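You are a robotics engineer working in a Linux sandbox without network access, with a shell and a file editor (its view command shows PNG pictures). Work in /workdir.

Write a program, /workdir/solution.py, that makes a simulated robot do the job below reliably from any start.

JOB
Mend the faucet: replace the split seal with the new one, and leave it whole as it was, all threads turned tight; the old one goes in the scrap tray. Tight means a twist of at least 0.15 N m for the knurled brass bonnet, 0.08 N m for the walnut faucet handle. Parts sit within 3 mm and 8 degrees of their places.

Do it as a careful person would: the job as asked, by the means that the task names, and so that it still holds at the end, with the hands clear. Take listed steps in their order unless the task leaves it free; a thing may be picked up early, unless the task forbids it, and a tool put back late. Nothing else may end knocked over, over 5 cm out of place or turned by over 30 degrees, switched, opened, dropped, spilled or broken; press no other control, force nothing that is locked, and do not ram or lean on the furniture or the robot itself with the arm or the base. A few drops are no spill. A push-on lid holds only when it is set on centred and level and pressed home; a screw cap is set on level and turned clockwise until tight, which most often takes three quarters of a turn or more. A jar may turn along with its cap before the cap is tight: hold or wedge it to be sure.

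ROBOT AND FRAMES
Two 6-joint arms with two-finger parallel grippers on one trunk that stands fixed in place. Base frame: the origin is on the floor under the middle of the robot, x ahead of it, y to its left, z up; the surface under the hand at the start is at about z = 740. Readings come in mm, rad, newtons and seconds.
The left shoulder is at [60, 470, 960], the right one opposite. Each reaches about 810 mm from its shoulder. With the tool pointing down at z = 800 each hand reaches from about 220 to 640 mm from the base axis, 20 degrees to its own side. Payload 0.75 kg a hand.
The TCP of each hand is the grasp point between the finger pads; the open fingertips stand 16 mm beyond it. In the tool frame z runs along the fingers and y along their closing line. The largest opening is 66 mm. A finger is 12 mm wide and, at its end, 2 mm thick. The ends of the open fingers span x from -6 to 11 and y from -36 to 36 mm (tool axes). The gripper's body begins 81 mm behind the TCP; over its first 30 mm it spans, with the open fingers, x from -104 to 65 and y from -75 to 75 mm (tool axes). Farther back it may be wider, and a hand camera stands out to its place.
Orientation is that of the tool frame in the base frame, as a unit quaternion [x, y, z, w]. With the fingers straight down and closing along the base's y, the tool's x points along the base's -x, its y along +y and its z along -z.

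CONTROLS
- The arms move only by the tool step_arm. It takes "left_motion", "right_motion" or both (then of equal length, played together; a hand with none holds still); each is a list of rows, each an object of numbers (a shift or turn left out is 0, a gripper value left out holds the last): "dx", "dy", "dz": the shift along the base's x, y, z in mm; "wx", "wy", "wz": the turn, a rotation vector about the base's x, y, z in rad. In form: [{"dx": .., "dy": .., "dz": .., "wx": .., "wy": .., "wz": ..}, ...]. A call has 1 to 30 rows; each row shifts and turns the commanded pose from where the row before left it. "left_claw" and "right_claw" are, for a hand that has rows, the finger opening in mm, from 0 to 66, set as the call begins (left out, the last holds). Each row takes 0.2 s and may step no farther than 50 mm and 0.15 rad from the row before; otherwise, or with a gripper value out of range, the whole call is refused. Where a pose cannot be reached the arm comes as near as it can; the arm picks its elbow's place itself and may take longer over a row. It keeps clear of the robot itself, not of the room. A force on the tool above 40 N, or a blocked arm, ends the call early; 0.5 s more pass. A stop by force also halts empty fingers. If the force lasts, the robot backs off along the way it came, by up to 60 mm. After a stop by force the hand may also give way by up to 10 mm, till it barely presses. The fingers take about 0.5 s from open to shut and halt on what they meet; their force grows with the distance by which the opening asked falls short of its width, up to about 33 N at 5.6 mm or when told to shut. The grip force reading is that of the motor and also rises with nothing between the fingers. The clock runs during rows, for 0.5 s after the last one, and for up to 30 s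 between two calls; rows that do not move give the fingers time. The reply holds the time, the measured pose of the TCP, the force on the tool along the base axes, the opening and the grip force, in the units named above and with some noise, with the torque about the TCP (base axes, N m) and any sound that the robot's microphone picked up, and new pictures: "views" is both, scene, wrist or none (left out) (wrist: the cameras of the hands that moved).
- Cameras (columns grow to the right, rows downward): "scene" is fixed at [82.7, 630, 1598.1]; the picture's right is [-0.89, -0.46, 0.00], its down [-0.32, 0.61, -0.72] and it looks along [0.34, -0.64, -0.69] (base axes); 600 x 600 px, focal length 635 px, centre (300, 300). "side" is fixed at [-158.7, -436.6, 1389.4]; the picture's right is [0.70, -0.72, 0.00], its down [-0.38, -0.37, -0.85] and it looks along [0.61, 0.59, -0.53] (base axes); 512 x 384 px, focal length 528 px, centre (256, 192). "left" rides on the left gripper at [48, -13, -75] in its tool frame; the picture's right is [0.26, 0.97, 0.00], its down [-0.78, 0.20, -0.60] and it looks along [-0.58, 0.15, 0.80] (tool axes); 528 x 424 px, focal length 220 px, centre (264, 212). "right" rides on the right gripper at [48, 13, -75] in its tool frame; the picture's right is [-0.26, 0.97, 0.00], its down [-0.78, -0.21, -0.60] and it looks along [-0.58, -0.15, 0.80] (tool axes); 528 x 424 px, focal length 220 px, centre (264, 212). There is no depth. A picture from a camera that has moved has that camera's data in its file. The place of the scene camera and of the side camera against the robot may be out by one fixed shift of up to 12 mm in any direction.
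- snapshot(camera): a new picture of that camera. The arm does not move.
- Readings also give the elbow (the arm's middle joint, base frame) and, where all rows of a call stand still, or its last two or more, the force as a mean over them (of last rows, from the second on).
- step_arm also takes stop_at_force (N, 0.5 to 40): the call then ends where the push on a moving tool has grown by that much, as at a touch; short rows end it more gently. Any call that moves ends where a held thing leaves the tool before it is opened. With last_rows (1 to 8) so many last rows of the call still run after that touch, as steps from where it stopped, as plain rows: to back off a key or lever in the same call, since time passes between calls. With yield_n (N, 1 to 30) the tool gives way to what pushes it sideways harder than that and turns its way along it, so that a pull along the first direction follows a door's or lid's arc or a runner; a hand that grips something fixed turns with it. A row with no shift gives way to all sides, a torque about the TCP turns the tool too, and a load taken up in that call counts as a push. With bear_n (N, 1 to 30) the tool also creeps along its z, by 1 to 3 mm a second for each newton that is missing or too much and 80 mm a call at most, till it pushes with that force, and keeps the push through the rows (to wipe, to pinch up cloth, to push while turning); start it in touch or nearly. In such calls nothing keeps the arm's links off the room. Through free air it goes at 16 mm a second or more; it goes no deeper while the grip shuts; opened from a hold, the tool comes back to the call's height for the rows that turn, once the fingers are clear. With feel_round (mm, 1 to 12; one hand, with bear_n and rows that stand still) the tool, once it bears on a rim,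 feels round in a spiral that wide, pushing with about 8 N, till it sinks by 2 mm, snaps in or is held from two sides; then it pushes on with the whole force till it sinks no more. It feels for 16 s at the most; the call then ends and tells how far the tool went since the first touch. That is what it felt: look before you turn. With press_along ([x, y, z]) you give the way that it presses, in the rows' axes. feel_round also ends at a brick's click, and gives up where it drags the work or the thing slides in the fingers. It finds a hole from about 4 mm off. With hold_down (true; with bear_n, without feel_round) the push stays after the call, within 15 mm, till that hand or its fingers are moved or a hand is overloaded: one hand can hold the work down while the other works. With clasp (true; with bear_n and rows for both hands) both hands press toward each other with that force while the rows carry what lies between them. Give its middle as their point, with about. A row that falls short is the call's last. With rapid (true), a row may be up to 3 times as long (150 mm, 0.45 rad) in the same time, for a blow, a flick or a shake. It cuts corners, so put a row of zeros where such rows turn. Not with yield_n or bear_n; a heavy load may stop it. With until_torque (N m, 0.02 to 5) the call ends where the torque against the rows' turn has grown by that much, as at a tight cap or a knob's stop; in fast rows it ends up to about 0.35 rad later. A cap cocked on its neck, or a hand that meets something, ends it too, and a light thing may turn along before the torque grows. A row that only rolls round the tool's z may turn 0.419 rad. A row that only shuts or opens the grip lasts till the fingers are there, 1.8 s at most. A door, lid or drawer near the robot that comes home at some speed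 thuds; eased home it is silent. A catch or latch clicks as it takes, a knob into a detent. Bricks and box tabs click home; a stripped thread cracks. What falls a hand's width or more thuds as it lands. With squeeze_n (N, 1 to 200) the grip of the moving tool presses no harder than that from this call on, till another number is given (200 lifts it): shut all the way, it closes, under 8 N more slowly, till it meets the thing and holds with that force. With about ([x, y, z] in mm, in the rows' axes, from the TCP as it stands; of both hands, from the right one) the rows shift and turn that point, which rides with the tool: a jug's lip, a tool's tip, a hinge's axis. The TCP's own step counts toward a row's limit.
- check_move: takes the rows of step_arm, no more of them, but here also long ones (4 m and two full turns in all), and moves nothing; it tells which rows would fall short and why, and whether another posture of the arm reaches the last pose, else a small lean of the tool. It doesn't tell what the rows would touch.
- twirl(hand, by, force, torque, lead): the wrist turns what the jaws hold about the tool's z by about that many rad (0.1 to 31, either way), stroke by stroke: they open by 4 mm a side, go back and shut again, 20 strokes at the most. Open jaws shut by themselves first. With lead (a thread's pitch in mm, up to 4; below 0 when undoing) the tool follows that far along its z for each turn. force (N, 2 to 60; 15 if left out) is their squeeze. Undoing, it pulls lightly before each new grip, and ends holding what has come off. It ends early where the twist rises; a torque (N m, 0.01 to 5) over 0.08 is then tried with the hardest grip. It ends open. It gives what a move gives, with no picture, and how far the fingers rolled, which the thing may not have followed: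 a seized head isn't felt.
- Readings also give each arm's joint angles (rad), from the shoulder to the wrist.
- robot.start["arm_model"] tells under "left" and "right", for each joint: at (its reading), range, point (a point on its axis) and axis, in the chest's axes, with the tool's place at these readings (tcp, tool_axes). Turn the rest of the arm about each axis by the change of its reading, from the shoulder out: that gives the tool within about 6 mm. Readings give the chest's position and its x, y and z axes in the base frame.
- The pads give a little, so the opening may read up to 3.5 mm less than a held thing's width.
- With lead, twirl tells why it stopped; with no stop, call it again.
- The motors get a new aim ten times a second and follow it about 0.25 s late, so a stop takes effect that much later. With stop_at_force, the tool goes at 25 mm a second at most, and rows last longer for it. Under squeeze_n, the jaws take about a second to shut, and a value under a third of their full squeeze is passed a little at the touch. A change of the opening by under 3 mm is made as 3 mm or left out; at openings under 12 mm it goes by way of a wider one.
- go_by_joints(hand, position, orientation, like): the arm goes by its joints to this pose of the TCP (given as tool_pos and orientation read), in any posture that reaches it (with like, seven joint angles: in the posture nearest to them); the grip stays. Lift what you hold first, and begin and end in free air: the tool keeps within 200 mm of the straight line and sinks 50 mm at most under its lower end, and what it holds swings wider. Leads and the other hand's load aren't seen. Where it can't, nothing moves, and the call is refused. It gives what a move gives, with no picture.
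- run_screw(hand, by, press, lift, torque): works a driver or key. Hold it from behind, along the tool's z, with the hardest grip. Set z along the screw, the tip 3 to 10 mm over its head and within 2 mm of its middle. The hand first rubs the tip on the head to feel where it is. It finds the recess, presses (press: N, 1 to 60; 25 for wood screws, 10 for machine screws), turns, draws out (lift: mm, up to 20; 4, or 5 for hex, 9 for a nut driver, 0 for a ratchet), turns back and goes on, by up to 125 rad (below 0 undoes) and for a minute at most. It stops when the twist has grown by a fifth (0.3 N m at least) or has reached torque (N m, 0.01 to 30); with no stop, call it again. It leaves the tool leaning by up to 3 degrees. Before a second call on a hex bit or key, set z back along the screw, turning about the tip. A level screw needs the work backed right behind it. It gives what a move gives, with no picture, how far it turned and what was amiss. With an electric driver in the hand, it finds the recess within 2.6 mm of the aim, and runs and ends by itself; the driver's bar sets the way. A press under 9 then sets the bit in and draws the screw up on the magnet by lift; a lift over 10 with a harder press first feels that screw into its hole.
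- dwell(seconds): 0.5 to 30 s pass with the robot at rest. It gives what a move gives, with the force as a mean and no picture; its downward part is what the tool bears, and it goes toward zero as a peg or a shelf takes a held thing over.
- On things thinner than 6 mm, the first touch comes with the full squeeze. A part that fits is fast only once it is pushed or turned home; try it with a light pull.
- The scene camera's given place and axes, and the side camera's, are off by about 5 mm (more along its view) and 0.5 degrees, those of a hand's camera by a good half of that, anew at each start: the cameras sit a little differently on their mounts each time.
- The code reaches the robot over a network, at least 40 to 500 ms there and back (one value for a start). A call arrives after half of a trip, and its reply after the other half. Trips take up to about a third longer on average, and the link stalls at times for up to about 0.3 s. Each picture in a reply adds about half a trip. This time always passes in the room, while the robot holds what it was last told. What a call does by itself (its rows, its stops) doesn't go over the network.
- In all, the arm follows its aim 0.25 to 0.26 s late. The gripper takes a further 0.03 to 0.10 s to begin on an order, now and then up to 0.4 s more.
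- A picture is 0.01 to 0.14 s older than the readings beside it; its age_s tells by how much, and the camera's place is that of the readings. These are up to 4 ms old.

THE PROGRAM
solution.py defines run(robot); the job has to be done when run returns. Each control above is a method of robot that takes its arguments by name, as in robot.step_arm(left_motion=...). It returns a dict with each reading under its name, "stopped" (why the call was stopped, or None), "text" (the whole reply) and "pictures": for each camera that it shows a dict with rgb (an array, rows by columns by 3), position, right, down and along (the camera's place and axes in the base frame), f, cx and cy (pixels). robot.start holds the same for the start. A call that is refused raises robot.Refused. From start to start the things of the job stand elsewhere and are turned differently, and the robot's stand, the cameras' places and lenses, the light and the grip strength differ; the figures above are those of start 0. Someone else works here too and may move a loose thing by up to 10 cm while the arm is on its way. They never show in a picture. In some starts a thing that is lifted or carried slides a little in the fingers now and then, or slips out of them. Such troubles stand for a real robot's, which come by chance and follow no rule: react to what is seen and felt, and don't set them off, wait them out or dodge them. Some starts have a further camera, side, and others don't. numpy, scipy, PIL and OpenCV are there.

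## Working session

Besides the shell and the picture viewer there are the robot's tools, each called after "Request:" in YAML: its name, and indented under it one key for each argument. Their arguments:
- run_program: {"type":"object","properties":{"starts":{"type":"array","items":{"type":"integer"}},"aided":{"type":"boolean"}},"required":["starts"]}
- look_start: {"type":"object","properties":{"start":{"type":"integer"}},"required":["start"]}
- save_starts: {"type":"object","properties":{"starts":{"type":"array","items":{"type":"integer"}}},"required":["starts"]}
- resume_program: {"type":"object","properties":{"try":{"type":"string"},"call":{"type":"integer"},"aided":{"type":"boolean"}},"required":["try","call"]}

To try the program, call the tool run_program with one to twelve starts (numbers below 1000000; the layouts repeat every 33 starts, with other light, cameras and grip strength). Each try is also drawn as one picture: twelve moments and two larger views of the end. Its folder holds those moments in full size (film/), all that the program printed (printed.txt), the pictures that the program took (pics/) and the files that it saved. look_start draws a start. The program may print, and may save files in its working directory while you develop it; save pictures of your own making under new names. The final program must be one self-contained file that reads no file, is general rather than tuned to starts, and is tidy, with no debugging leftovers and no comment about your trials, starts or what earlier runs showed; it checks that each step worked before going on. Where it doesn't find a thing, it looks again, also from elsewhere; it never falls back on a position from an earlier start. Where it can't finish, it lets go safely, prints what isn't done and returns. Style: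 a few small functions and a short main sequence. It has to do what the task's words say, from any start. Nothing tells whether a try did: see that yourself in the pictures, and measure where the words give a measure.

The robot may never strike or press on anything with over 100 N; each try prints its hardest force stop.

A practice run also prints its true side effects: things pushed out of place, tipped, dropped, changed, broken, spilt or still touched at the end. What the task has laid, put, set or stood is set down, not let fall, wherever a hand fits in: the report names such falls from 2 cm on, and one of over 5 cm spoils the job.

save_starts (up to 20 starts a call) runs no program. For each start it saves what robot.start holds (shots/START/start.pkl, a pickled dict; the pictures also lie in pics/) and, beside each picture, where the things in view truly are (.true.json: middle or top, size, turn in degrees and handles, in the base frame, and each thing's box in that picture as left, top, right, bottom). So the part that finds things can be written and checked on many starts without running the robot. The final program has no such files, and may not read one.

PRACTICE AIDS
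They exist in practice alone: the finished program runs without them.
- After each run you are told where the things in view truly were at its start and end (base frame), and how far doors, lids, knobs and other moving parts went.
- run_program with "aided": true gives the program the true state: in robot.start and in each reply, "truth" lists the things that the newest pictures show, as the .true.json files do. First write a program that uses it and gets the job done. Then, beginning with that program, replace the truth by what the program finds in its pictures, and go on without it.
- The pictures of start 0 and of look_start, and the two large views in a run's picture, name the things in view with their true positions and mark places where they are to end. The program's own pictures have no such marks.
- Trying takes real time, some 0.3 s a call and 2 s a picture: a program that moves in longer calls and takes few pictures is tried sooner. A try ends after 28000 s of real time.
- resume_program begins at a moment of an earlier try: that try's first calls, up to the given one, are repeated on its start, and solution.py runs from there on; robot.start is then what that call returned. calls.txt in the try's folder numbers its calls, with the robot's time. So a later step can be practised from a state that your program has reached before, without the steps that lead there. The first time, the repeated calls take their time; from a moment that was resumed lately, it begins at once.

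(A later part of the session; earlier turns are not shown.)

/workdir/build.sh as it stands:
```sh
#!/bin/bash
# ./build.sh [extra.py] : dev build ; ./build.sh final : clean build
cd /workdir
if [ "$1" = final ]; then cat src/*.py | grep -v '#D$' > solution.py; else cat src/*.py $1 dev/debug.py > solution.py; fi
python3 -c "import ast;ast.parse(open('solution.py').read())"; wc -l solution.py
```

```bash
cd /workdir && cat src/60_handling.py
```

```text
# ---------------------------------------------------------------- getting about

class Job:
    """Both arms, the one of them that is at work, and the table."""

    def __init__(self, robot):
        self.left, self.right, self.table = Arm(robot, "left"), Arm(robot, "right"), None
        self.arm = self.left

    def other(self, arm):
        return self.right if arm is self.left else self.left

    def nearest(self, T):
        return sorted((self.left, self.right), key=lambda arm: norm(arm.shoulder() - T[:3, 3]))


def within_reach(arm, pose):
    """The pose, drawn toward the middle of the arm's reach as far as it has to be."""
    pose = np.array(pose, float)
    for _ in range(60):
        way = pose[:2] - arm.shoulder()[:2]
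        outward = np.r_[6 * unit(way) * np.sign(norm(way) - 380), 0, 0, 0]
        if arm.reaches(pose + outward):
            break
        pose = (pose - outward) * [1, 1, 1, 0.99, 0.98]
    return pose


def travel(job, pose):
    """Go to a pose. Unless it is close by, the way leads over the faucet, and over the leaflet if that is near."""
    arm, table = job.arm, job.table
    corners = [arm.pose(arm.goal), pose]
    if norm((pose - corners[0])[:2]) > 25 or abs(pose - corners[0])[3] > 0.5:
        tops = [STEM_TOP] + [z + part.height for part, z in table.stem.items()]
        tops += [LEAFLET_TOP for between in np.linspace(*corners, 8) if table.leaflet[near(between, 45)].any()]
        height = max(tops) + 20 + max(TIP - arm.point[2], 0)
        corners[1:1] = [p + max(height - p[2], 0) * UP for p in corners]
    way = [between for a, b in zip(corners, corners[1:])
           for between in np.linspace(a, b, int(max(norm((b - a)[:3]) / 45, abs(b - a)[3] / 0.26)) + 2)[1:]]
    arm.move(*[within_reach(arm, between) for between in way[:-1]], pose)


def rest(job):
    arm = job.arm
    arm.point = FINGERTIPS
    travel(job, np.r_[arm.shoulder()[:2] + [200, -70 * arm.side], 300, 0, 0])


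def use(job, arm):
    """Hand the work to an arm. The other one gets out of its way."""
    if job.arm is not arm:
        rest(job)
        job.arm = arm
    if arm.finger_view is None:
        tag('survey') #D
        job.table.add(calibrate(arm))


def seek(job, name, find):
    """Look from one place after another, with empty hands, till find(pictures) gives something."""
    lookouts = (380, 1.1, 0), (260, 1.3, 0), (330, 0.5, 0), (500, 1.1, 1.6), (500, 0.6, -1.6), (300, -0.2, 0)
    if job.arm.held:
        set_down(job, job.arm, ANY_TILT)
    tag('seek ' + name) #D
    for arm, (reach, bearing, yaw) in product([job.arm, job.other(job.arm)], lookouts):
        use(job, arm)
        arm.claw(60)
        arm.point = FINGERTIPS
        place = arm.shoulder() + turn([0, 0, -bearing * arm.side]) @ [reach, 0, 20]
        travel(job, within_reach(arm, [*place, yaw * arm.side, 0]))
        found = find(job.table.add([arm.look()]))
        if found is not None:
            return found
    raise Trouble("the %s is nowhere to be seen" % name)


def examine(job, part, T):
    """Look closely from two sides at what seems to be a lost part. Gives its frame, or None."""
    table, views = job.table, []
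    arm, place = job.nearest(T)[0], part.middle(T) * [1, 1, 0]
    use(job, arm)
    tag('examine ' + part.name) #D
    arm.claw(60)
    arm.point = FINGERTIPS
    for side in (-1, 1):
        choices = [(0.3 * z + 9 * abs(yaw - side) + 25 * abs(tilt), np.r_[place + [0, 0, z], yaw, tilt], FINGERTIPS)
                   for z in (part.height + 45, 125, 165, 230) for yaw in YAWS for tilt in (0, 0.3, 0.6)]
        choice = plan(arm, choices, table.obstacles(), 60)
        if choice:
            travel(job, choice[0])
            views.append(arm.look())
    score, T = table.fit(views, part, place, any_way=True) if views else (0, None)
    if score > SURE:
        return T
    table.lose(part, place)
    return None


def locate(job, part):
    """The frame of a loose part, which is sought if it is not known."""
    def find(views):
        examined = (examine(job, part, T) for T in job.table.finds(views, part, any_way=True))
        return next((T for T in examined if T is not None), None)
    if part not in job.table.places:
        job.table.places[part] = seek(job, part.name, find)
    return job.table.places[part]


# ---------------------------------------------------------------- taking and leaving

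def grip(arm, part, T):
    """Shut the fingers on a part at the frame T."""
    arm.claw(0, part.force)
    arm.work_with(T)
    note('grip', part.name, 'point', arm.point, 'upright', arm.upright, 'truly', true_at(part)) #D
    if not part.fills(arm.width):
        raise Trouble("the fingers missed the " + part.name)


def check_hold(arm, least=0.5 * SURE):
    """See how far the part has slid in the fingers, and work with that from now on. Gives the picture.

    Only the washers, which the very fingertips hold, and parts taken lying are likely to tip in them as well.
    """
    part, view = arm.held, arm.look()
    squash = min(1.0, (arm.width + 1) / (2 * part.radius))
    guess = arm.tool(view.q) @ frame(DOWN @ turn([0, arm.upright, 0]) * [1, squash, 1], arm.point)
    score, T = fit_part([view], part, guess, part.spread(0.8, 2.5) * [1, 0.5, 1, 1, 1, 1])
    _D = np.linalg.inv(guess) @ T; note('hold', part.name, score, _D[:3, 3], 'at', T[:3, 3], 'truly', true_at(part)) #D
    if not part.torque or abs(arm.upright) > 0.75:
        other, tipped = fit_part([view], part, guess, part.spread(2, 3, 0.2) * [1, 0.2, 1, 0.1, 1, 1])
        if other > 1.12 * score:
            score, T = other, tipped
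            note('SHIFTED', score, T[:3, 2], T[:3, 3]) #D
    if not part.fills(arm.width) or score < least:
        raise Trouble("the %s does not show in the fingers" % part.name)
    arm.work_with(arm.tool(arm.q) @ inverse(arm.tool(view.q)) @ T)
    return view


def let_go(arm, opening, lift=48):
    """Open the fingers and lift them off the part."""
    arm.ease()
    arm.claw(opening)
    arm.held = None
    arm.move(within_reach(arm, arm.pose(arm.goal) + lift * UP))


def sight(job, part, allowed):
    """See the part's frame. It may be no farther than allowed from where it was thought to be."""
    if not job.table.confirm(*job.table.add([job.arm.look()]), part, allowed):
        raise Trouble("the %s is not where it was" % part.name)
    return job.table.places[part]


def choose_grip(job, part, arm, tilts):
    """The arm, pose and tool's point for taking a loose part, or None. This arm at these tilts comes first."""
    table, T = job.table, job.table.places[part]
    wanted = (ASKEW[0], arm, tilts if T[2, 2] > 0.9 else ANY_TILT)
    for askew, arm, tilts in [wanted, *product(ASKEW, job.nearest(T), [ANY_TILT])]:
        if arm.finger_view is None:
            use(job, arm)
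        choice = plan(arm, ways_to_take(arm, part, T, tilts, askew), table.obstacles(but=part), part.opening)
        if choice:
            return arm, *choice
    return None


def choose_pick(job, part, arm, tilts):
    """What to pick up, and how: the part or, if no hand gets at it, a tall part that is in the way."""
    table, place = job.table, part.middle(locate(job, part))
    gaps = {other: norm((other.middle(T) - place)[:2]) for other, T in table.places.items() if other.torque}
    for taken in [part] + [other for other in sorted(gaps, key=gaps.get) if 0 < gaps[other] < 85]:
        choice = choose_grip(job, taken, arm, tilts)
        if choice:
            table.shunned |= near(place, 90) & (taken is not part)
            return taken, *choice
    table.lose(part, place)
    raise Trouble("no hand gets at the " + part.name)


def pick_up(job, part, arm, pose, point):
    """Take a loose part from the table."""
    table = job.table
    use(job, arm)
    tag('pick ' + part.name) #D
    arm.claw(part.opening)
    arm.point = point
    travel(job, pose + 50 * UP)
    pose[:3] = sight(job, part, 15)[:3, 3]
    arm.approach(pose, 0.9, 0.9)
    T = sight(job, part, 3.5)
    table.lose(part, part.middle(T))
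    grip(arm, part, T)
    arm.held, table.lost[part] = part, []
    table.votes[near(part.middle(T), 24) & (T[2, 3] < 1)] = 2
    arm.move(arm.pose(arm.goal) + 30 * UP)
    check_hold(arm)


def lower(job, place, choices, still_free):
    """Set the held part down at a place, after still_free(picture) has had a last look at that.

    Tall parts are set down by touch. Washers are not pressed, which would push them into the fingers.
    Gives by how much the part leant when it was let go.
    """
    arm, part = job.arm, job.arm.held
    choice = plan(arm, choices, job.table.obstacles(), part.opening)
    if not choice:
        raise Trouble("the %s hand cannot set the %s down there" % (arm.hand, part.name))
    pose = choice[0]
    for over in (np.r_[place + [0, 0, 110], pose[3], pose[4].clip(0, 0.3)], pose + 30 * UP):
        travel(job, within_reach(arm, over))
        if not still_free(check_hold(arm, 0)):
            raise Trouble("the place for the %s has changed" % part.name)
    lean = pose[4] - arm.upright
    pose[2] = place[2] + part.depth(lean)
    arm.approach(pose + 7 * UP, 2.5, 2.5)
    for depth in range(2, 24, 3) if part.torque else [1.5]:
        if arm.move(pose - depth * UP)[2] < -1.5:
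            break
    note('set', part.name, arm.pose(), 'upright', arm.upright, 'truly', true_at(part)) #D
    let_go(arm, part.opening)
    job.table.places[part] = frame(np.eye(3), place)
    job.table.confirm(arm.look(), part)
    return lean


def set_down(job, next_arm, tilts):
    """Leave the held part on the table, where the next arm can take it at one of these tilts."""
    arm, table, part, obstacles = job.arm, job.table, job.arm.held, job.table.obstacles()
    tag('set ' + part.name) #D
    for spot, leaves, takes in handovers(table, arm, next_arm, tilts):
        if plan(arm, leaves, obstacles, part.opening) and plan(next_arm, takes, obstacles, part.opening):
            break
    else:
        raise Trouble("there is no room on the table for the " + part.name)

    def still_free(view):
        covered = from_above(view, ~is_wood(tones(view)) & ~is_glare(view), 0)[near(spot, 18)].mean()
        note('covered', covered) #D
        if covered > 0.25 and arm.pose()[2] > 80 and abs(arm.upright) < 0.75:
            table.votes[near(spot, 26)] = -9
            return False
        return True
    try:
        lean = lower(job, spot, leaves, still_free)
    except Trouble:
        table.shunned |= near(spot, 25)
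        raise
    if abs(lean) > 0.3 or abs(arm.upright) > 0.8:
        table.lose(part, spot)


def put_aside(job):
    """Leave the held part on the table, ready to be put on the faucet."""
    set_down(job, job.left, mounting_tilts(job, job.arm.held))


def fetch(job, part, arm, tilts):
    """Get a part into this hand at one of the tilts, by way of the table if it has to change hands or grip."""
    for _ in range(10):
        if part in job.table.stem:
            take_off(job, part)
        elif not job.arm.held:
            pick_up(job, *choose_pick(job, part, arm, tilts))
        elif job.arm.held is not part:
            put_aside(job)
        elif job.arm is arm and min(tilts) - 0.04 < arm.upright < max(tilts) + 0.04:
            return
        else:
            set_down(job, arm, tilts)
    raise Trouble("the %s does not come into the %s hand" % (part.name, arm.hand))


# ---------------------------------------------------------------- on the stem

def stance(arm, part):
    """The least tilt at which the hand can work a part on the stem, and how far it can then turn it each way."""
    for tilt, span in [(0, 1.6), (0.15, 1.0), (0.25, 0.9), (0.35, 0.8), (0.45, 0.8)]:
        yaws = (-span, span) if part.torque else (0,)
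        if all(arm.reaches((0, 0, STEM_TOP + 18, yaw, tilt), part.point(tilt), 0.78) for yaw in yaws):
            return tilt, span
    raise Trouble("the faucet is out of reach")


def mounting_tilts(job, part):
    tilt = stance(job.left, part)[0]
    return [tilt] if part.torque else [tilt, tilt + 0.1, tilt + 0.2]


def see_on_stem(job, part):
    """Make sure that the part is on the stem, and correct its height if that is far off."""
    arm, stem, view = job.left, job.table.stem, job.left.look()
    learn_from(arm, view)
    fits = [fit_part([view], part, frame(np.eye(3), [0, 0, z]), part.spread(0.6, 2.5, 0.02 if z == part.seat else 0.12))
            for z in np.arange(part.seat, part.entry - 1, 7.0)]
    score, T = max(fits, key=lambda fit: fit[0] * (1.3 if fit[1][2, 3] < part.seat + 6 else 1))
    note('on stem', part.name, np.array([f[0] * 100 for f in fits]), T[:3, 3], 'thought', stem[part], 'truly', true_at(part)) #D
    if score < SURE:
        job.table.lose(part, np.zeros(3))
        raise Trouble("the %s is not on the stem" % part.name)
    if abs(T[2, 3] - stem[part]) > 6:
        stem[part] = max(T[2, 3], part.seat)


def reach_for(job, part):
    """Bring the open left hand over a part on the stem."""
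    arm = job.left
    use(job, arm)
    tilt = stance(arm, part)[0]
    note('stance', *stance(arm, part)) #D
    arm.claw(part.opening)
    arm.point = part.point(tilt)
    travel(job, np.array([0, 0, min(job.table.stem[part] + 45, STEM_TOP + 18), 0, tilt]))
    see_on_stem(job, part)


def grip_on_stem(job, part, yaw):
    """Bring the open fingers round a part on the stem, and shut them."""
    arm = job.left
    pose = np.array([0, 0, job.table.stem[part], yaw, stance(arm, part)[0]])
    arm.point = part.point(pose[4])
    arm.approach(pose, *((2, 1.5) if part.torque else (1.2, 0.7)))
    if not part.torque: arm.look() #D
    grip(arm, part, frame(np.eye(3), pose[:3]))


def slide(arm, end, most, wiggles=0):
    """Take the gripped part along the stem to a height, with at most that force. Tells whether it got there."""
    pose = arm.pose(arm.goal) * [0, 0, 1, 1, 0] + [0, 0, 0, 0, arm.upright]
    way = np.sign(end - arm.pose()[2])
    while way * (end - arm.pose()[2]) > 0:
        pose[2] += 5 * way
        lag = way * arm.move(pose)[2]
        pose[:2] = np.clip(pose[:2] - 0.4 * arm.pose()[:2], -4, 4)
        while (-way * arm.push > most or lag > 17) and way * (end - arm.pose()[2]) > 0:
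            if not wiggles:
                return False
            note('WIGGLE') #D
            wiggles, most = wiggles - 1, most + 2.5
            wiggle = [pose + np.r_[1.3 * c[:2], 0, -0.033 * i, 0] for i, c in enumerate(circle(6))]
            pose[3] -= 0.2
            lag = way * arm.move(*wiggle, pose)[2]
    return True


def stroke(job, part, yaw, pull, torque):
    """Turn the gripped part to a yaw, pulling or pushing by so many mm, till the twist grows by the torque."""
    arm, stem = job.left, job.table.stem
    start = np.r_[0, 0, stem[part] + pull, arm.pose()[3], arm.upright]
    end = start + (yaw - start[3]) * np.array([0, 0, PITCH / (2 * np.pi), 1, 0])
    arm.move(start)
    arm.move(end, until_torque=torque)
    stem[part] = np.clip(stem[part] + (arm.pose()[3] - start[3]) * PITCH / (2 * np.pi), part.seat, part.seat + THREAD)
    note('stroke', part.name, start[3], arm.pose()[3], 'height', stem[part], 'truly', true_at(part)) #D


def unscrew(job, part):
    """Turn a part back, stroke by stroke, till it comes up with the hand."""
    arm, stem, span = job.left, job.table.stem, stance(job.left, part)[1]
    for _ in range(int(18 / span)):
        grip_on_stem(job, part, -span)
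        last = stem[part] + span * PITCH / np.pi > part.seat + THREAD - 0.6
        stroke(job, part, span, 8 * last, 0.2 if stem[part] > part.seat + 0.1 else 0.6)
        if (last or arm.stopped) and slide(arm, stem[part] + 9, 17):
            return
        let_go(arm, part.opening, 9)
    raise Trouble("the %s does not come loose" % part.name)


def tighten(job, part):
    """Screw the gripped part down, stroke by stroke, till the wrist feels more than the twist that it needs."""
    arm, span = job.left, stance(job.left, part)[1]
    tag('screw ' + part.name) #D
    for _ in range(int(20 / span)):
        stroke(job, part, -span, -2.5, part.torque)
        for _ in range(7 if arm.stopped else 0):
            if arm.pose(arm.goal)[3] < -span - 0.2:
                break
            arm.move((0, 0, job.table.stem[part], arm.pose(arm.goal)[3] - 0.07, arm.upright))
            if arm.twist > part.torque + 0.16:
                if job.table.stem[part] < part.seat + 1.5:
                    arm.move(arm.pose(arm.goal) - [0, 0, 0, 0.1, 0])
                    return
                note('TIGHT TOO SOON') #D
                break
        let_go(arm, part.opening, 9)
        grip_on_stem(job, part, span)
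    raise Trouble("the %s does not get tight" % part.name)


def draw_off(arm, part):
    if not slide(arm, max(STEM_TOP + 8, arm.pose()[2]), 14, 4) or not part.fills(arm.width):
        raise Trouble("the %s sticks on the stem" % part.name)


def take_off(job, part):
    """Take the topmost part off the stem."""
    arm = job.left
    tag('take ' + part.name) #D
    reach_for(job, part)
    if part.torque:
        unscrew(job, part)
    else:
        grip_on_stem(job, part, 0)
    draw_off(arm, part)
    arm.held = part
    del job.table.stem[part]
    check_hold(arm)


def put_on(job, part):
    """Bring the held part over the stem and slide it down."""
    arm, end = job.left, part.seat + THREAD * bool(part.torque)
    tag('put ' + part.name) #D
    travel(job, np.array([0, 0, STEM_TOP + 14, 0, arm.upright]))
    learn_from(arm, check_hold(arm))
    for _ in range(3):
        point = arm.point
        arm.approach(np.array([0, 0, part.entry + 4, 0, arm.upright]), 0.6, 1.5)
        check_hold(arm)
        if norm((arm.point - point) * [1, 1, 0.3]) < 0.6:
            break
    if not slide(arm, end + 2.5, 9, 4):
        arm.look() #D
        raise Trouble("the %s does not go down the stem" % part.name)
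    arm.held, job.table.stem[part] = None, end
```

```bash
cd /workdir && cat dev/e16.py && cat dev/an39.py && sed -n 1,30p dev/mock.py
```

```text
# on some starts the tray is first believed to be 7 cm from where it is
_survey = survey
def survey(job):
    _survey(job)
    if int(job.left.robot.start['pictures']['left']['rgb'].sum()) % 3 == 0 and job.table.tray is not None:
        global lower
        _lower, done = lower, []
        def lower(job, place, choices, still_free):
            if job.arm.held is OLD_SEAL and place[2] > 2 and not done:
                done.append(1); note('DROPPED belief tray'); job.table.tray = None
                raise Trouble('injected: tray lost')
            return _lower(job, place, choices, still_free)
# where on real tables can a standing part be taken
from core import *
import time
class R:
    def __init__(s,i): s.start=pickle.load(open(f'/workdir/shots/{i%33}/start.pkl','rb'))
part={'h':HANDLE,'b':BONNET,'s':NEW_SEAL}[sys.argv[1]]; ims=[]
for run in sys.argv[3:]:
    V=load(run); F0=V[-1].F0; i=int(run[9:]); arms=[Arm(R(i),h) for h in ('left','right')]
    for a in arms: a.base=frame(np.eye(3),-F0)
    S=[v for v in V if v.tag=='survey' and v.hand=='left']; t=Table(S,arms[0].shoulder())
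    seal=(np.array(truth(i)['new seal']['centre'])-F0)*[1,1,0]; t.places[NEW_SEAL]=frame(np.eye(3),seal); homes={NEW_SEAL:seal}
    for p in (HANDLE,BONNET,RING):
        del t.stem[p]; a=arms[0]; tl=stance(a,p)[0]; a.held,a.point,a.upright=p,p.point(tl),tl; ob=t.obstacles()
        for spot,lv,tk in handovers(t,a,a,[tl]):
            if plan(a,lv,ob,p.opening) and plan(a,tk,ob,p.opening): break
        t.places[p]=frame(np.eye(3),spot); homes[p]=spot
    t.places={}; t.votes[near(seal,24)]=2
    if part is HANDLE: t.stem={BONNET:90}
    im=np.median([from_above(v,v.rgb.astype('f4'),0) for v in S],0)[...,::-1]*.5; im[t.bare()]+=60; im[t.leaflet]=(200,200,200); im[t.deck]=(60,60,60)
    im=cv2.resize(im.clip(0,255).astype('u1'),None,fx=3,fy=3,interpolation=0)
    zone=near(homes[part],100)|(near(homes[RING],100) if part is NEW_SEAL else False)
    free=zone&~on_plate(CELLS,part.radius+4)&~t.tray_cells(part.radius+4)&t.top()&~t.leaflet
    b=truth(i).get('peg board')
    if b: free&=~(np.abs((CELLS-(np.array(b['centre'])-F0))@turn([0,0,np.radians(b['yaw'])]))[...,:2]<np.array(b['size'][:2])/2+part.radius+4).all(-1)
    n=bad=0
    for r,c in np.argwhere(free):
        if r%4 or c%4: continue
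        T=t.places[part]=frame(np.eye(3),CELLS[r,c]); ob=t.obstacles(but=part)
        ok=any(plan(a,ways_to_take(a,part,T,ANY_TILT),ob,part.opening) for a in sorted(arms,key=lambda a:norm(a.shoulder()-T[:3,3]))); n+=1; bad+=not ok
        cv2.circle(im,(int(c*3+1),int(r*3+1)),3,(0,200,0) if ok else (0,0,255),-1)
    for p,h in homes.items(): cv2.putText(im,p.name[0],(int((h[1]+520)*.75)-4,int((h[0]+330)*.75)+4),0,.6,(255,255,0),2)
    cv2.putText(im,'%s %d/%d'%(run,bad,n),(3,16),0,.6,(0,255,255),2); ims.append(im); print(run,bad,n,flush=True)
mont(ims,sys.argv[2],2)
"""Kinematic dry run of the logic: no physics, no vision."""
import core,time,traceback,os
from core import *
LOG=[]
core.tag=lambda t: LOG.append(t)
def note(*a):
    if a[0] in('TROUBLE',): LOG.append('!!'+str(a[1]))
    if len(sys.argv)==2 and a[0] in('move','TROUBLE'): print(a[:3], traceback.format_exc()[-700:] if a[0]=='TROUBLE' else '')
    if a[0]=='stance': LOG.append('%.2f'%a[1])
core.note=note
class R:
    class Refused(Exception): pass
    def __init__(s,i): s.start=pickle.load(open(f'/workdir/shots/{i}/start.pkl','rb'))
def play(s,aims,**o):
    s.aim=aims[-1]; s.q=s.goal; s.stopped=None; W['rows']+=len(aims)+3; W['calls']+=1
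    c=o.get(s.hand+'_claw')
    if c is not None: s.width=c or (30 if W['opening']>45 else 18); W['opening']=c
    s.twist=0; s.push=0
    if s.held and s.pose()[2]<-4: s.q=s.joints(s.pose()+3*UP,s.point)
    if 'until_torque' in o: s.stopped='t'; W['t']=1
    elif W.get('t'): s.twist=1; W['t']=0
    p=s.pose()
    if W.get('job') and W['job'].table:
        for q in aims:
            pts=carry(s.tool(q),hand_points(38)); 
            if pts[:,2].min()<-14: LOG.append('LOW')
Arm.play=play
Arm.swing=lambda s,aim:play(s,[aim])
class V:
    def __init__(s,a): s.q=a.q
```

```bash
cd /workdir && ls; ls -d */ | head -30; ls tries 2>/dev/null | tail -15; nproc
```

```text
build.sh
dev
old
pics
runs
shots
solution.py
src
start0
v
dev/
old/
pics/
runs/
shots/
src/
start0/
v/
2
```

```bash
cd /workdir && ./build.sh dev/e16.py && (timeout 500 python3 dev/an39.py s v/a.png 048_start1120 2>&1 | tail -5)
```

```text
1637 solution.py
048_start1120 0 127
```

```bash
cd /workdir && timeout 560 python3 dev/mock.py 2>&1 | cut -c1-170 | tail -70
```

```text
23 [370.  60.] 24 0s (view), 0)[near(spot, 18)].mean()
                                                        ~~~~~~~~^^^^^^
  File "/workdir/src/25_seeing.py", line 39, in is_glare
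    return (view.rgb.min(-1) > 240) & (tones(view)[..., 0] < 0.05)
            ^^^^^^^^
AttributeError: 'V' object has no attribute 'rgb'

24 [470.  60.] 24 0s (view), 0)[near(spot, 18)].mean()
                                                        ~~~~~~~~^^^^^^
  File "/workdir/src/25_seeing.py", line 39, in is_glare
    return (view.rgb.min(-1) > 240) & (tones(view)[..., 0] < 0.05)
            ^^^^^^^^
AttributeError: 'V' object has no attribute 'rgb'

25 [370.  60.] 24 0s (view), 0)[near(spot, 18)].mean()
                                                        ~~~~~~~~^^^^^^
  File "/workdir/src/25_seeing.py", line 39, in is_glare
    return (view.rgb.min(-1) > 240) & (tones(view)[..., 0] < 0.05)
            ^^^^^^^^
AttributeError: 'V' object has no attribute 'rgb'

26 [470.  60.] 24 0s (view), 0)[near(spot, 18)].mean()
                                                        ~~~~~~~~^^^^^^
  File "/workdir/src/25_seeing.py", line 39, in is_glare
    return (view.rgb.min(-1) > 240) & (tones(view)[..., 0] < 0.05)
            ^^^^^^^^
AttributeError: 'V' object has no attribute 'rgb'

27 [470.  60.] 24 0s (view), 0)[near(spot, 18)].mean()
                                                        ~~~~~~~~^^^^^^
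  File "/workdir/src/25_seeing.py", line 39, in is_glare
    return (view.rgb.min(-1) > 240) & (tones(view)[..., 0] < 0.05)
            ^^^^^^^^
AttributeError: 'V' object has no attribute 'rgb'

28 [420. 110.] 24 0s (view), 0)[near(spot, 18)].mean()
                                                        ~~~~~~~~^^^^^^
  File "/workdir/src/25_seeing.py", line 39, in is_glare
    return (view.rgb.min(-1) > 240) & (tones(view)[..., 0] < 0.05)
            ^^^^^^^^
AttributeError: 'V' object has no attribute 'rgb'

29 [370.  60.] 24 0s (view), 0)[near(spot, 18)].mean()
                                                        ~~~~~~~~^^^^^^
  File "/workdir/src/25_seeing.py", line 39, in is_glare
    return (view.rgb.min(-1) > 240) & (tones(view)[..., 0] < 0.05)
            ^^^^^^^^
AttributeError: 'V' object has no attribute 'rgb'

30 [420.  10.] 24 0s (view), 0)[near(spot, 18)].mean()
                                                        ~~~~~~~~^^^^^^
  File "/workdir/src/25_seeing.py", line 39, in is_glare
    return (view.rgb.min(-1) > 240) & (tones(view)[..., 0] < 0.05)
            ^^^^^^^^
AttributeError: 'V' object has no attribute 'rgb'

31 [370.  10.] 24 0s (view), 0)[near(spot, 18)].mean()
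                                                        ~~~~~~~~^^^^^^
  File "/workdir/src/25_seeing.py", line 39, in is_glare
    return (view.rgb.min(-1) > 240) & (tones(view)[..., 0] < 0.05)
            ^^^^^^^^
AttributeError: 'V' object has no attribute 'rgb'

32 [470. 160.] 24 0s (view), 0)[near(spot, 18)].mean()
                                                        ~~~~~~~~^^^^^^
  File "/workdir/src/25_seeing.py", line 39, in is_glare
    return (view.rgb.min(-1) > 240) & (tones(view)[..., 0] < 0.05)
            ^^^^^^^^
AttributeError: 'V' object has no attribute 'rgb'
```

```bash
cd /workdir && grep -n "is_wood\|tones" dev/mock.py; sed -i 's/^core.note=note$/core.note=note\ncore.is_glare=lambda v: np.False_/' dev/mock.py && timeout 560 python3 dev/mock.py 2>&1 | cut -c1-110 | tail -36
```

```text
83:core.is_wood=lambda t:np.bool_(not [l for l in LOG if l[:2] not in ('le','LO')][-1].startswith('discard')); core.tones=lambda v:0; core.likeness=lambda v,c:1
0 [470. 110.] 336 3s 
1 [420. 110.] 359 4s 
2 [370.  60.] 359 4s 
3 [370.  60.] 341 4s 
4 [470.  60.] 418 4s 
5 [470.  60.] 418 4s 
6 [370.  60.] 341 4s 
7 [420. 110.] 359 5s 
8 [470. 160.] 341 3s 
9 [470. 210.] 313 3s 
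10 [370.  60.] 341 3s 
11 [470.  60.] 418 4s 
12 [420.  10.] 436 5s 
13 [420. 110.] 341 3s 
14 [470. 160.] 332 4s 
15 [470.  60.] 418 4s 
16 [420. 110.] 359 5s 
17 [470.  60.] 418 4s 
18 [470.  60.] 419 4s 
19 [370.  60.] 359 5s 
20 [470. 210.] 313 3s 
21 [420.  10.] 436 5s 
22 [470.  60.] 419 4s 
23 [370.  60.] 359 4s 
24 [470.  60.] 419 4s 
25 [370.  60.] 341 4s 
26 [470.  60.] 436 5s 
27 [470.  60.] 418 4s 
28 [420. 110.] 341 3s 
29 [370.  60.] 341 5s 
30 [420.  10.] 418 5s 
31 [370.  10.] 363 5s 
32 [470. 160.] 341 4s 
```

View /workdir/v/a.png

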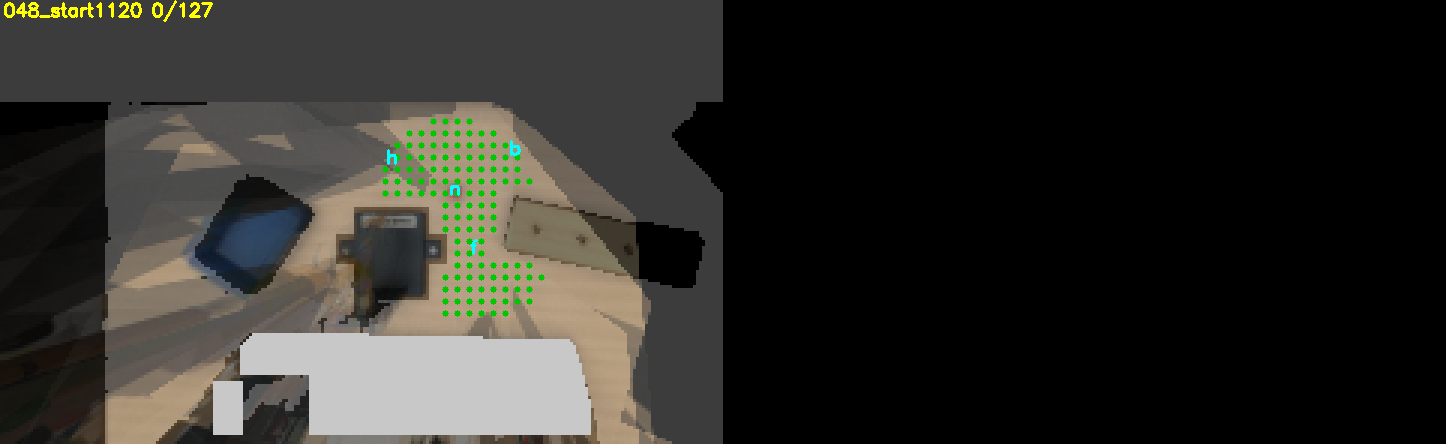

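Request:
run_program:
  starts: [1120,1107]
  aided: true

```text
start 1120: the program ran to its end; ended at 1136 s after 740 calls; force stops 0; side effects: none; picture: runs/049_start1120/film.png
truly, at the start (base frame, mm): new seal middle [293.0, 95.0, 744.0], turned 126.0 degrees; knurled brass bonnet middle [370.0, 10.0, 845.0], turned -90.0 degrees; walnut faucet handle middle [370.0, 10.0, 908.0], turned -90.0 degrees; scrap top [346.0, -156.0, 744.0], turned 147.0 degrees; scrap tray middle [346.0, -156.0, 753.0], turned 147.0 degrees; peg board middle [359.0, 287.0, 751.0], turned -102.0 degrees; leaflet middle [581.0, 39.0, 873.0], turned -91.0 degrees
truly, at the end (base frame, mm): new seal middle [370.0, 10.0, 845.0], turned 168.0 degrees; knurled brass bonnet middle [370.0, 10.0, 846.0], turned -174.0 degrees; walnut faucet handle middle [370.0, 10.0, 908.0], turned -90.0 degrees; split seal middle [347.0, -156.0, 748.0], turned 55.0 degrees; scrap top [346.0, -156.0, 744.0], turned 147.0 degrees; peg board middle [359.0, 287.0, 751.0], turned -102.0 degrees; scrap tray middle [346.0, -156.0, 753.0], turned 147.0 degrees
Trouble: injected: tray lost
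The faucet is mended.
cpu 26 s, 75 views

start 1107: the program ran to its end; ended at 1481 s after 929 calls; force stops 0; side effects: none; picture: runs/049_start1107/film.png
truly, at the start (base frame, mm): new seal middle [386.0, 137.0, 744.0], turned -82.0 degrees; knurled brass bonnet middle [470.0, 60.0, 845.0], turned -90.0 degrees; walnut faucet handle middle [470.0, 60.0, 908.0], turned -90.0 degrees; scrap top [451.0, -124.0, 744.0], turned 140.0 degrees; scrap tray middle [451.0, -124.0, 753.0], turned 140.0 degrees; peg board middle [444.0, 322.0, 751.0], turned -60.0 degrees
truly, at the end (base frame, mm): new seal middle [470.0, 60.0, 844.0], turned -38.0 degrees; knurled brass bonnet middle [470.0, 60.0, 846.0], turned -68.0 degrees; walnut faucet handle middle [470.0, 60.0, 908.0], turned -108.0 degrees; split seal middle [452.0, -133.0, 748.0], turned -95.0 degrees; scrap top [451.0, -124.0, 744.0], turned 140.0 degrees; peg board middle [444.0, 322.0, 751.0], turned -60.0 degrees
Trouble: injected: tray lost
The faucet is mended.
cpu 25 s, 75 views
```

```bash
cd /workdir && ./build.sh final && md5sum solution.py && awk 'length>120{print FILENAME": "FNR": "length}' solution.py; grep -n "note(\|tag(\|keep(\|true_at\|truth\|_STATE\|open(\|pickle\|#D" solution.py; python3 -m pyflakes solution.py 2>&1 | head; grep -n "#" solution.py | cut -c1-150; cp -r src old/src_run050; cp solution.py old/solution_run050.py
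```

```text
1538 solution.py
288342bef49d0390c6b9d03e9683c09d  solution.py
python3.13: No module named pyflakes
21:TIP = 16.0  # the fingertips stand this far beyond the TCP
28:# ---------------------------------------------------------------- geometry
111:# ---------------------------------------------------------------- the parts
159:# Colours are (middle, spread) of lightness, red over green and green over blue, less those of the table.
176:# ---------------------------------------------------------------- pictures and edges
252:# ---------------------------------------------------------------- seeing the parts
371:# ---------------------------------------------------------------- an arm
373:# Errors of the readings: base shift and turn, offsets of joints 2 to 6, camera shift and turn, glare.
375:# How far the command has to lead each joint to move it backward or forward, against weight and friction.
377:RUN_UP = np.array([-8, -42, -24, 17, 34, -20]) * 1e-3  # the joints begin an exact approach this far from its end
558:# ---------------------------------------------------------------- finding the faucet, calibrating the arms
560:# Rods (from, to, radius) that cover the faucet: body, spout, bonnet, handle and the upright.
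740:# ---------------------------------------------------------------- the table
747:DECK_FRONT, DECK_TOP = 116.0, 95.0  # the robot's own stand, before its shoulders and over the table
749:SURE = 0.3  # the least score of a fit that is believed
750:# Boxes (low corner, high corner, widens with the opening) that cover a hand, in the tool's frame.
924:# ---------------------------------------------------------------- choosing poses
928:ASKEW = (1.05, np.inf)  # how askew to a part's axis the fingers may be: so as to stand it up, and if need be
1002:# ---------------------------------------------------------------- getting about
1107:# ---------------------------------------------------------------- taking and leaving
1267:# ---------------------------------------------------------------- on the stem
1412:# ---------------------------------------------------------------- the steps of the job
```

Request:
run_program:
  starts: [136,137,138,139,140,141,142,143,144,145,146,147]

```text
start 136: the program ran to its end; ended at 1281 s after 875 calls; force stops 0; side effects: none; picture: runs/050_start136/film.png
truly, at the start (base frame, mm): new seal middle [357.0, -34.0, 744.0], turned 86.0 degrees; knurled brass bonnet middle [470.0, 60.0, 845.0], turned -90.0 degrees; walnut faucet handle middle [470.0, 60.0, 908.0], turned -90.0 degrees; scrap top [526.0, -136.0, 744.0], turned -131.0 degrees; peg board middle [414.0, 261.0, 751.0], turned -62.0 degrees; scrap tray middle [526.0, -136.0, 753.0], turned -131.0 degrees
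truly, at the end (base frame, mm): new seal middle [470.0, 59.0, 844.0], turned 29.0 degrees; knurled brass bonnet middle [470.0, 60.0, 846.0], turned -73.0 degrees; walnut faucet handle middle [470.0, 60.0, 908.0], turned -95.0 degrees; split seal middle [532.0, -143.0, 748.0], turned -99.0 degrees; scrap top [526.0, -136.0, 744.0], turned -131.0 degrees; peg board middle [414.0, 261.0, 751.0], turned -62.0 degrees
The faucet is mended.

start 137: the program ran to its end; ended at 1207 s after 869 calls; force stops 0; side effects: none; picture: runs/050_start137/film.png
truly, at the start (base frame, mm): new seal middle [318.0, -31.0, 744.0], turned -159.0 degrees; knurled brass bonnet middle [470.0, 60.0, 845.0], turned -90.0 degrees; walnut faucet handle middle [470.0, 60.0, 908.0], turned -90.0 degrees; scrap top [487.0, -87.0, 744.0], turned -75.0 degrees; scrap tray middle [487.0, -87.0, 753.0], turned -75.0 degrees; peg board middle [442.0, 291.0, 751.0], turned -110.0 degrees
truly, at the end (base frame, mm): new seal middle [470.0, 59.0, 845.0], turned -149.0 degrees; knurled brass bonnet middle [470.0, 60.0, 846.0], turned -47.0 degrees; walnut faucet handle middle [470.0, 60.0, 909.0], turned -143.0 degrees; split seal middle [490.0, -92.0, 748.0], turned -53.0 degrees; scrap top [487.0, -87.0, 744.0], turned -75.0 degrees; peg board middle [442.0, 291.0, 751.0], turned -110.0 degrees
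The faucet is mended.

start 138: the program ran to its end; ended at 995 s after 671 calls; force stops 0; side effects: none; picture: runs/050_start138/film.png
truly, at the start (base frame, mm): new seal middle [278.0, -106.0, 744.0], turned -47.0 degrees; knurled brass bonnet middle [370.0, 60.0, 845.0], turned -90.0 degrees; walnut faucet handle middle [370.0, 60.0, 908.0], turned -90.0 degrees; scrap top [385.0, -91.0, 744.0], turned 134.0 degrees; scrap tray middle [385.0, -91.0, 753.0], turned 134.0 degrees; peg board middle [313.0, 290.0, 751.0], turned -118.0 degrees
truly, at the end (base frame, mm): new seal middle [370.0, 60.0, 845.0], turned 22.0 degrees; knurled brass bonnet middle [370.0, 60.0, 846.0], turned 10.0 degrees; walnut faucet handle middle [370.0, 60.0, 908.0], turned 176.0 degrees; split seal middle [381.0, -87.0, 748.0], turned -134.0 degrees; scrap top [385.0, -91.0, 744.0], turned 134.0 degrees; peg board middle [313.0, 290.0, 751.0], turned -118.0 degrees
The faucet is mended.

start 139: the program ran to its end; ended at 1020 s after 642 calls; force stops 0; side effects: none; picture: runs/050_start139/film.png
truly, at the start (base frame, mm): new seal middle [520.0, 38.0, 744.0], turned -139.0 degrees; knurled brass bonnet middle [420.0, 110.0, 845.0], turned -90.0 degrees; walnut faucet handle middle [420.0, 110.0, 908.0], turned -90.0 degrees; scrap top [422.0, -133.0, 744.0], turned -109.0 degrees; peg board middle [385.0, 352.0, 751.0], turned -73.0 degrees; scrap tray middle [422.0, -133.0, 753.0], turned -109.0 degrees
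truly, at the end (base frame, mm): knurled brass bonnet middle [420.0, 110.0, 846.0], turned -17.0 degrees; walnut faucet handle middle [420.0, 110.0, 908.0], turned -164.0 degrees; split seal middle [425.0, -136.0, 748.0], turned -137.0 degrees; scrap top [422.0, -133.0, 744.0], turned -109.0 degrees; peg board middle [385.0, 352.0, 751.0], turned -73.0 degrees; scrap tray middle [422.0, -133.0, 753.0], turned -109.0 degrees
The faucet is mended.

start 140: the program ran to its end; ended at 984 s after 612 calls; force stops 0; side effects: none; picture: runs/050_start140/film.png
truly, at the start (base frame, mm): new seal middle [362.0, -52.0, 744.0], turned -179.0 degrees; knurled brass bonnet middle [470.0, 160.0, 845.0], turned -90.0 degrees; walnut faucet handle middle [470.0, 160.0, 908.0], turned -90.0 degrees; scrap top [450.0, 18.0, 744.0], turned -176.0 degrees; peg board middle [300.0, 384.0, 751.0], turned -91.0 degrees; scrap tray middle [450.0, 18.0, 753.0], turned -176.0 degrees
truly, at the end (base frame, mm): new seal middle [469.0, 161.0, 845.0], turned -113.0 degrees; knurled brass bonnet middle [470.0, 160.0, 846.0], turned -177.0 degrees; walnut faucet handle middle [470.0, 160.0, 908.0], turned 176.0 degrees; split seal middle [452.0, 17.0, 748.0], turned -137.0 degrees; scrap top [450.0, 18.0, 744.0], turned -176.0 degrees; peg board middle [300.0, 384.0, 751.0], turned -91.0 degrees
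The faucet is mended.

start 141: the program ran to its end; ended at 878 s after 562 calls; force stops 0; side effects: none; picture: runs/050_start141/film.png
truly, at the start (base frame, mm): new seal middle [348.0, 183.0, 744.0], turned -139.0 degrees; knurled brass bonnet middle [470.0, 210.0, 845.0], turned -90.0 degrees; walnut faucet handle middle [470.0, 210.0, 908.0], turned -90.0 degrees; scrap top [392.0, 63.0, 744.0], turned -96.0 degrees; peg board middle [336.0, 393.0, 751.0], turned -68.0 degrees
truly, at the end (base frame, mm): new seal middle [470.0, 210.0, 844.0], turned -78.0 degrees; knurled brass bonnet middle [470.0, 210.0, 846.0], turned -160.0 degrees; walnut faucet handle middle [470.0, 210.0, 908.0], turned 124.0 degrees; split seal middle [391.0, 58.0, 748.0], turned -68.0 degrees; scrap top [393.0, 63.0, 744.0], turned -96.0 degrees; peg board middle [336.0, 393.0, 751.0], turned -68.0 degrees
The faucet is mended.

start 142: the program ran to its end; ended at 1009 s after 656 calls; force stops 0; side effects: none; picture: runs/050_start142/film.png
truly, at the start (base frame, mm): new seal middle [223.0, -75.0, 744.0], turned 153.0 degrees; knurled brass bonnet middle [370.0, 60.0, 845.0], turned -90.0 degrees; walnut faucet handle middle [370.0, 60.0, 908.0], turned -90.0 degrees; scrap top [403.0, -183.0, 744.0], turned 106.0 degrees; scrap tray middle [403.0, -183.0, 753.0], turned 106.0 degrees; peg board middle [318.0, 309.0, 751.0], turned -116.0 degrees
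truly, at the end (base frame, mm): new seal middle [370.0, 60.0, 844.0], turned -97.0 degrees; knurled brass bonnet middle [370.0, 60.0, 845.0], turned -29.0 degrees; walnut faucet handle middle [370.0, 60.0, 908.0], turned -169.0 degrees; scrap top [403.0, -183.0, 744.0], turned 106.0 degrees; peg board middle [318.0, 309.0, 751.0], turned -116.0 degrees; scrap tray middle [403.0, -183.0, 753.0], turned 106.0 degrees
The faucet is mended.

start 143: the program ran to its end; ended at 1546 s after 956 calls; force stops 0; side effects: none; picture: runs/050_start143/film.png
truly, at the start (base frame, mm): new seal middle [326.0, -15.0, 744.0], turned 55.0 degrees; knurled brass bonnet middle [470.0, 60.0, 845.0], turned -90.0 degrees; walnut faucet handle middle [470.0, 60.0, 908.0], turned -90.0 degrees; scrap top [465.0, -192.0, 744.0], turned -3.0 degrees; peg board middle [337.0, 201.0, 751.0], turned -106.0 degrees; scrap tray middle [465.0, -192.0, 753.0], turned -3.0 degrees
truly, at the end (base frame, mm): new seal middle [470.0, 60.0, 844.0], turned 60.0 degrees; knurled brass bonnet middle [470.0, 60.0, 846.0], turned -108.0 degrees; walnut faucet handle middle [470.0, 60.0, 908.0], turned -127.0 degrees; split seal middle [468.0, -201.0, 748.0], turned 28.0 degrees; scrap top [465.0, -192.0, 744.0], turned -3.0 degrees; peg board middle [337.0, 201.0, 751.0], turned -106.0 degrees; scrap tray middle [465.0, -192.0, 753.0], turned -3.0 degrees
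Trouble: the left arm was stopped (stopped in row 5 (left hand): the held thing left the tool; the commanded pose is now the measured one)
The faucet is mended.

start 144: the program ran to its end; ended at 1410 s after 910 calls; force stops 0; side effects: none; picture: runs/050_start144/film.png
truly, at the start (base frame, mm): new seal middle [443.0, -84.0, 744.0], turned 145.0 degrees; knurled brass bonnet middle [420.0, 10.0, 845.0], turned -90.0 degrees; walnut faucet handle middle [420.0, 10.0, 908.0], turned -90.0 degrees; scrap top [414.0, -234.0, 744.0], turned -101.0 degrees; scrap tray middle [414.0, -234.0, 753.0], turned -101.0 degrees; peg board middle [335.0, 217.0, 751.0], turned -66.0 degrees; leaflet middle [612.0, 41.0, 873.0], turned -91.0 degrees
truly, at the end (base frame, mm): new seal middle [420.0, 10.0, 844.0], turned 162.0 degrees; knurled brass bonnet middle [420.0, 10.0, 846.0], turned -79.0 degrees; walnut faucet handle middle [420.0, 10.0, 908.0], turned -116.0 degrees; split seal middle [415.0, -241.0, 748.0], turned -142.0 degrees; scrap top [414.0, -234.0, 744.0], turned -101.0 degrees; peg board middle [335.0, 217.0, 751.0], turned -66.0 degrees; scrap tray middle [414.0, -234.0, 753.0], turned -101.0 degrees
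The faucet is mended.

start 145: the program ran to its end; ended at 941 s after 622 calls; force stops 0; side effects: none; picture: runs/050_start145/film.png
truly, at the start (base frame, mm): new seal middle [311.0, -34.0, 744.0], turned -20.0 degrees; knurled brass bonnet middle [420.0, 110.0, 845.0], turned -90.0 degrees; walnut faucet handle middle [420.0, 110.0, 908.0], turned -90.0 degrees; scrap top [462.0, -85.0, 744.0], turned -101.0 degrees; scrap tray middle [462.0, -85.0, 753.0], turned -101.0 degrees
truly, at the end (base frame, mm): new seal middle [420.0, 109.0, 845.0], turned 0.0 degrees; knurled brass bonnet middle [420.0, 110.0, 846.0], turned -4.0 degrees; walnut faucet handle middle [420.0, 110.0, 908.0], turned -165.0 degrees; split seal middle [461.0, -88.0, 748.0], turned -2.0 degrees; scrap top [462.0, -85.0, 744.0], turned -101.0 degrees; peg board middle [423.0, 397.0, 751.0], turned -72.0 degrees
The faucet is mended.

start 146: the program ran to its end; ended at 937 s after 610 calls; force stops 0; side effects: none; picture: runs/050_start146/film.png
truly, at the start (base frame, mm): new seal middle [531.0, 24.0, 744.0], turned -28.0 degrees; knurled brass bonnet middle [470.0, 160.0, 845.0], turned -90.0 degrees; walnut faucet handle middle [470.0, 160.0, 908.0], turned -90.0 degrees; scrap top [372.0, -25.0, 744.0], turned 39.0 degrees; scrap tray middle [372.0, -25.0, 753.0], turned 39.0 degrees
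truly, at the end (base frame, mm): new seal middle [470.0, 159.0, 845.0], turned -142.0 degrees; knurled brass bonnet middle [470.0, 160.0, 846.0], turned -178.0 degrees; walnut faucet handle middle [470.0, 160.0, 908.0], turned 124.0 degrees; split seal middle [373.0, -29.0, 748.0], turned -108.0 degrees; scrap top [372.0, -25.0, 744.0], turned 39.0 degrees; peg board middle [484.0, 403.0, 751.0], turned -114.0 degrees
The faucet is mended.

start 147: the program ran to its end; ended at 1348 s after 886 calls; force stops 0; side effects: none; picture: runs/050_start147/film.png
truly, at the start (base frame, mm): new seal middle [352.0, -13.0, 744.0], turned -139.0 degrees; knurled brass bonnet middle [470.0, 60.0, 845.0], turned -90.0 degrees; walnut faucet handle middle [470.0, 60.0, 908.0], turned -90.0 degrees; scrap top [351.0, -209.0, 744.0], turned 150.0 degrees; scrap tray middle [351.0, -209.0, 753.0], turned 150.0 degrees
truly, at the end (base frame, mm): new seal middle [470.0, 60.0, 844.0], turned -102.0 degrees; knurled brass bonnet middle [470.0, 60.0, 846.0], turned -87.0 degrees; walnut faucet handle middle [470.0, 60.0, 908.0], turned -107.0 degrees; split seal middle [350.0, -217.0, 748.0], turned -43.0 degrees; scrap top [351.0, -209.0, 744.0], turned 150.0 degrees; peg board middle [400.0, 313.0, 751.0], turned -74.0 degrees; scrap tray middle [351.0, -209.0, 753.0], turned 150.0 degrees
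Trouble: the new seal is not where it was
The faucet is mended.
```

```bash
cd /workdir; cat dev/an41.py; python3 dev/an41.py 050; ls runs/050_start142 runs/050_start142/film; ls runs/050_start142/pics | grep png | tr '\n' ' '
```

```text
# the stem with both washers on it, in final-build runs
from core import *
ims=[]
for d in sorted(glob.glob(f'/workdir/runs/{sys.argv[1]}_start*')):
    i=int(d.split('start')[1]); F=np.array(truth(i)[NAMES[HANDLE]]['centre'][:2])
    fs=sorted(glob.glob(d+'/pics/*_left.png'),key=lambda f:int(f.split('/')[-1].split('_')[0]))
    at=[norm(np.array(json.load(open(f[:-3]+'json'))['position'][:2])-F)<125 and json.load(open(f[:-3]+'json'))['position'][2]>955 for f in fs]
    best=None
    for f,a in zip(fs,at):
        im=cv2.imread(f).astype(int)[95:215,215:315]; red=(im[...,2]>1.9*im[...,1])&(im[...,2]>1.9*im[...,0])&(im[...,2]>105)&(abs(im[...,1]-im[...,0])<22)
        brass=((im[...,1]>1.9*im[...,0])&(im[...,2]>90)).mean()
        if a and red.sum()>12 and brass<.05 and red.sum()<900: best=f
    im=cv2.resize(cv2.imread(best)[60:230,180:350],None,fx=1.7,fy=1.7,interpolation=cv2.INTER_CUBIC); cv2.putText(im,'%d %s'%(i,best.split('/')[-1]),(3,16),0,.55,(0,255,0),2); ims.append(im)
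mont(ims,'v/a.png',6)
runs/050_start142:
calls.txt
film
film.png
pics
printed.txt
solution.py

runs/050_start142/film:
00_0s.png
01_41s.png
02_70s.png
03_113s.png
04_172s.png
05_245s.png
06_309s.png
07_429s.png
08_595s.png
09_782s.png
10_870s.png
11_1009s.png
000_left.png 000_right.png 000_scene.png 000_side.png 004_left.png 007_left.png 009_left.png 012_left.png 014_left.png 017_left.png 019_left.png 021_left.png 025_left.png 106_left.png 109_left.png 111_left.png 122_left.png 125_left.png 222_left.png 224_left.png 227_left.png 237_left.png 240_left.png 262_left.png 265_left.png 267_left.png 276_left.png 279_left.png 300_left.png 303_left.png 305_left.png 317_left.png 321_right.png 323_right.png 325_right.png 327_right.png 329_right.png 331_right.png 333_right.png 337_right.png 342_right.png 345_right.png 347_right.png 349_right.png 358_right.png 359_right.png 365_left.png 370_left.png 373_left.png 377_left.png 388_left.png 407_left.png 410_left.png 424_left.png 427_left.png 429_left.png 441_left.png 458_left.png 461_left.png 476_left.png 479_left.png 481_left.png 489_left.png 569_left.png 572_left.png 596_left.png 599_left.png 601_left.png 621_left.png 708_left.png 
```

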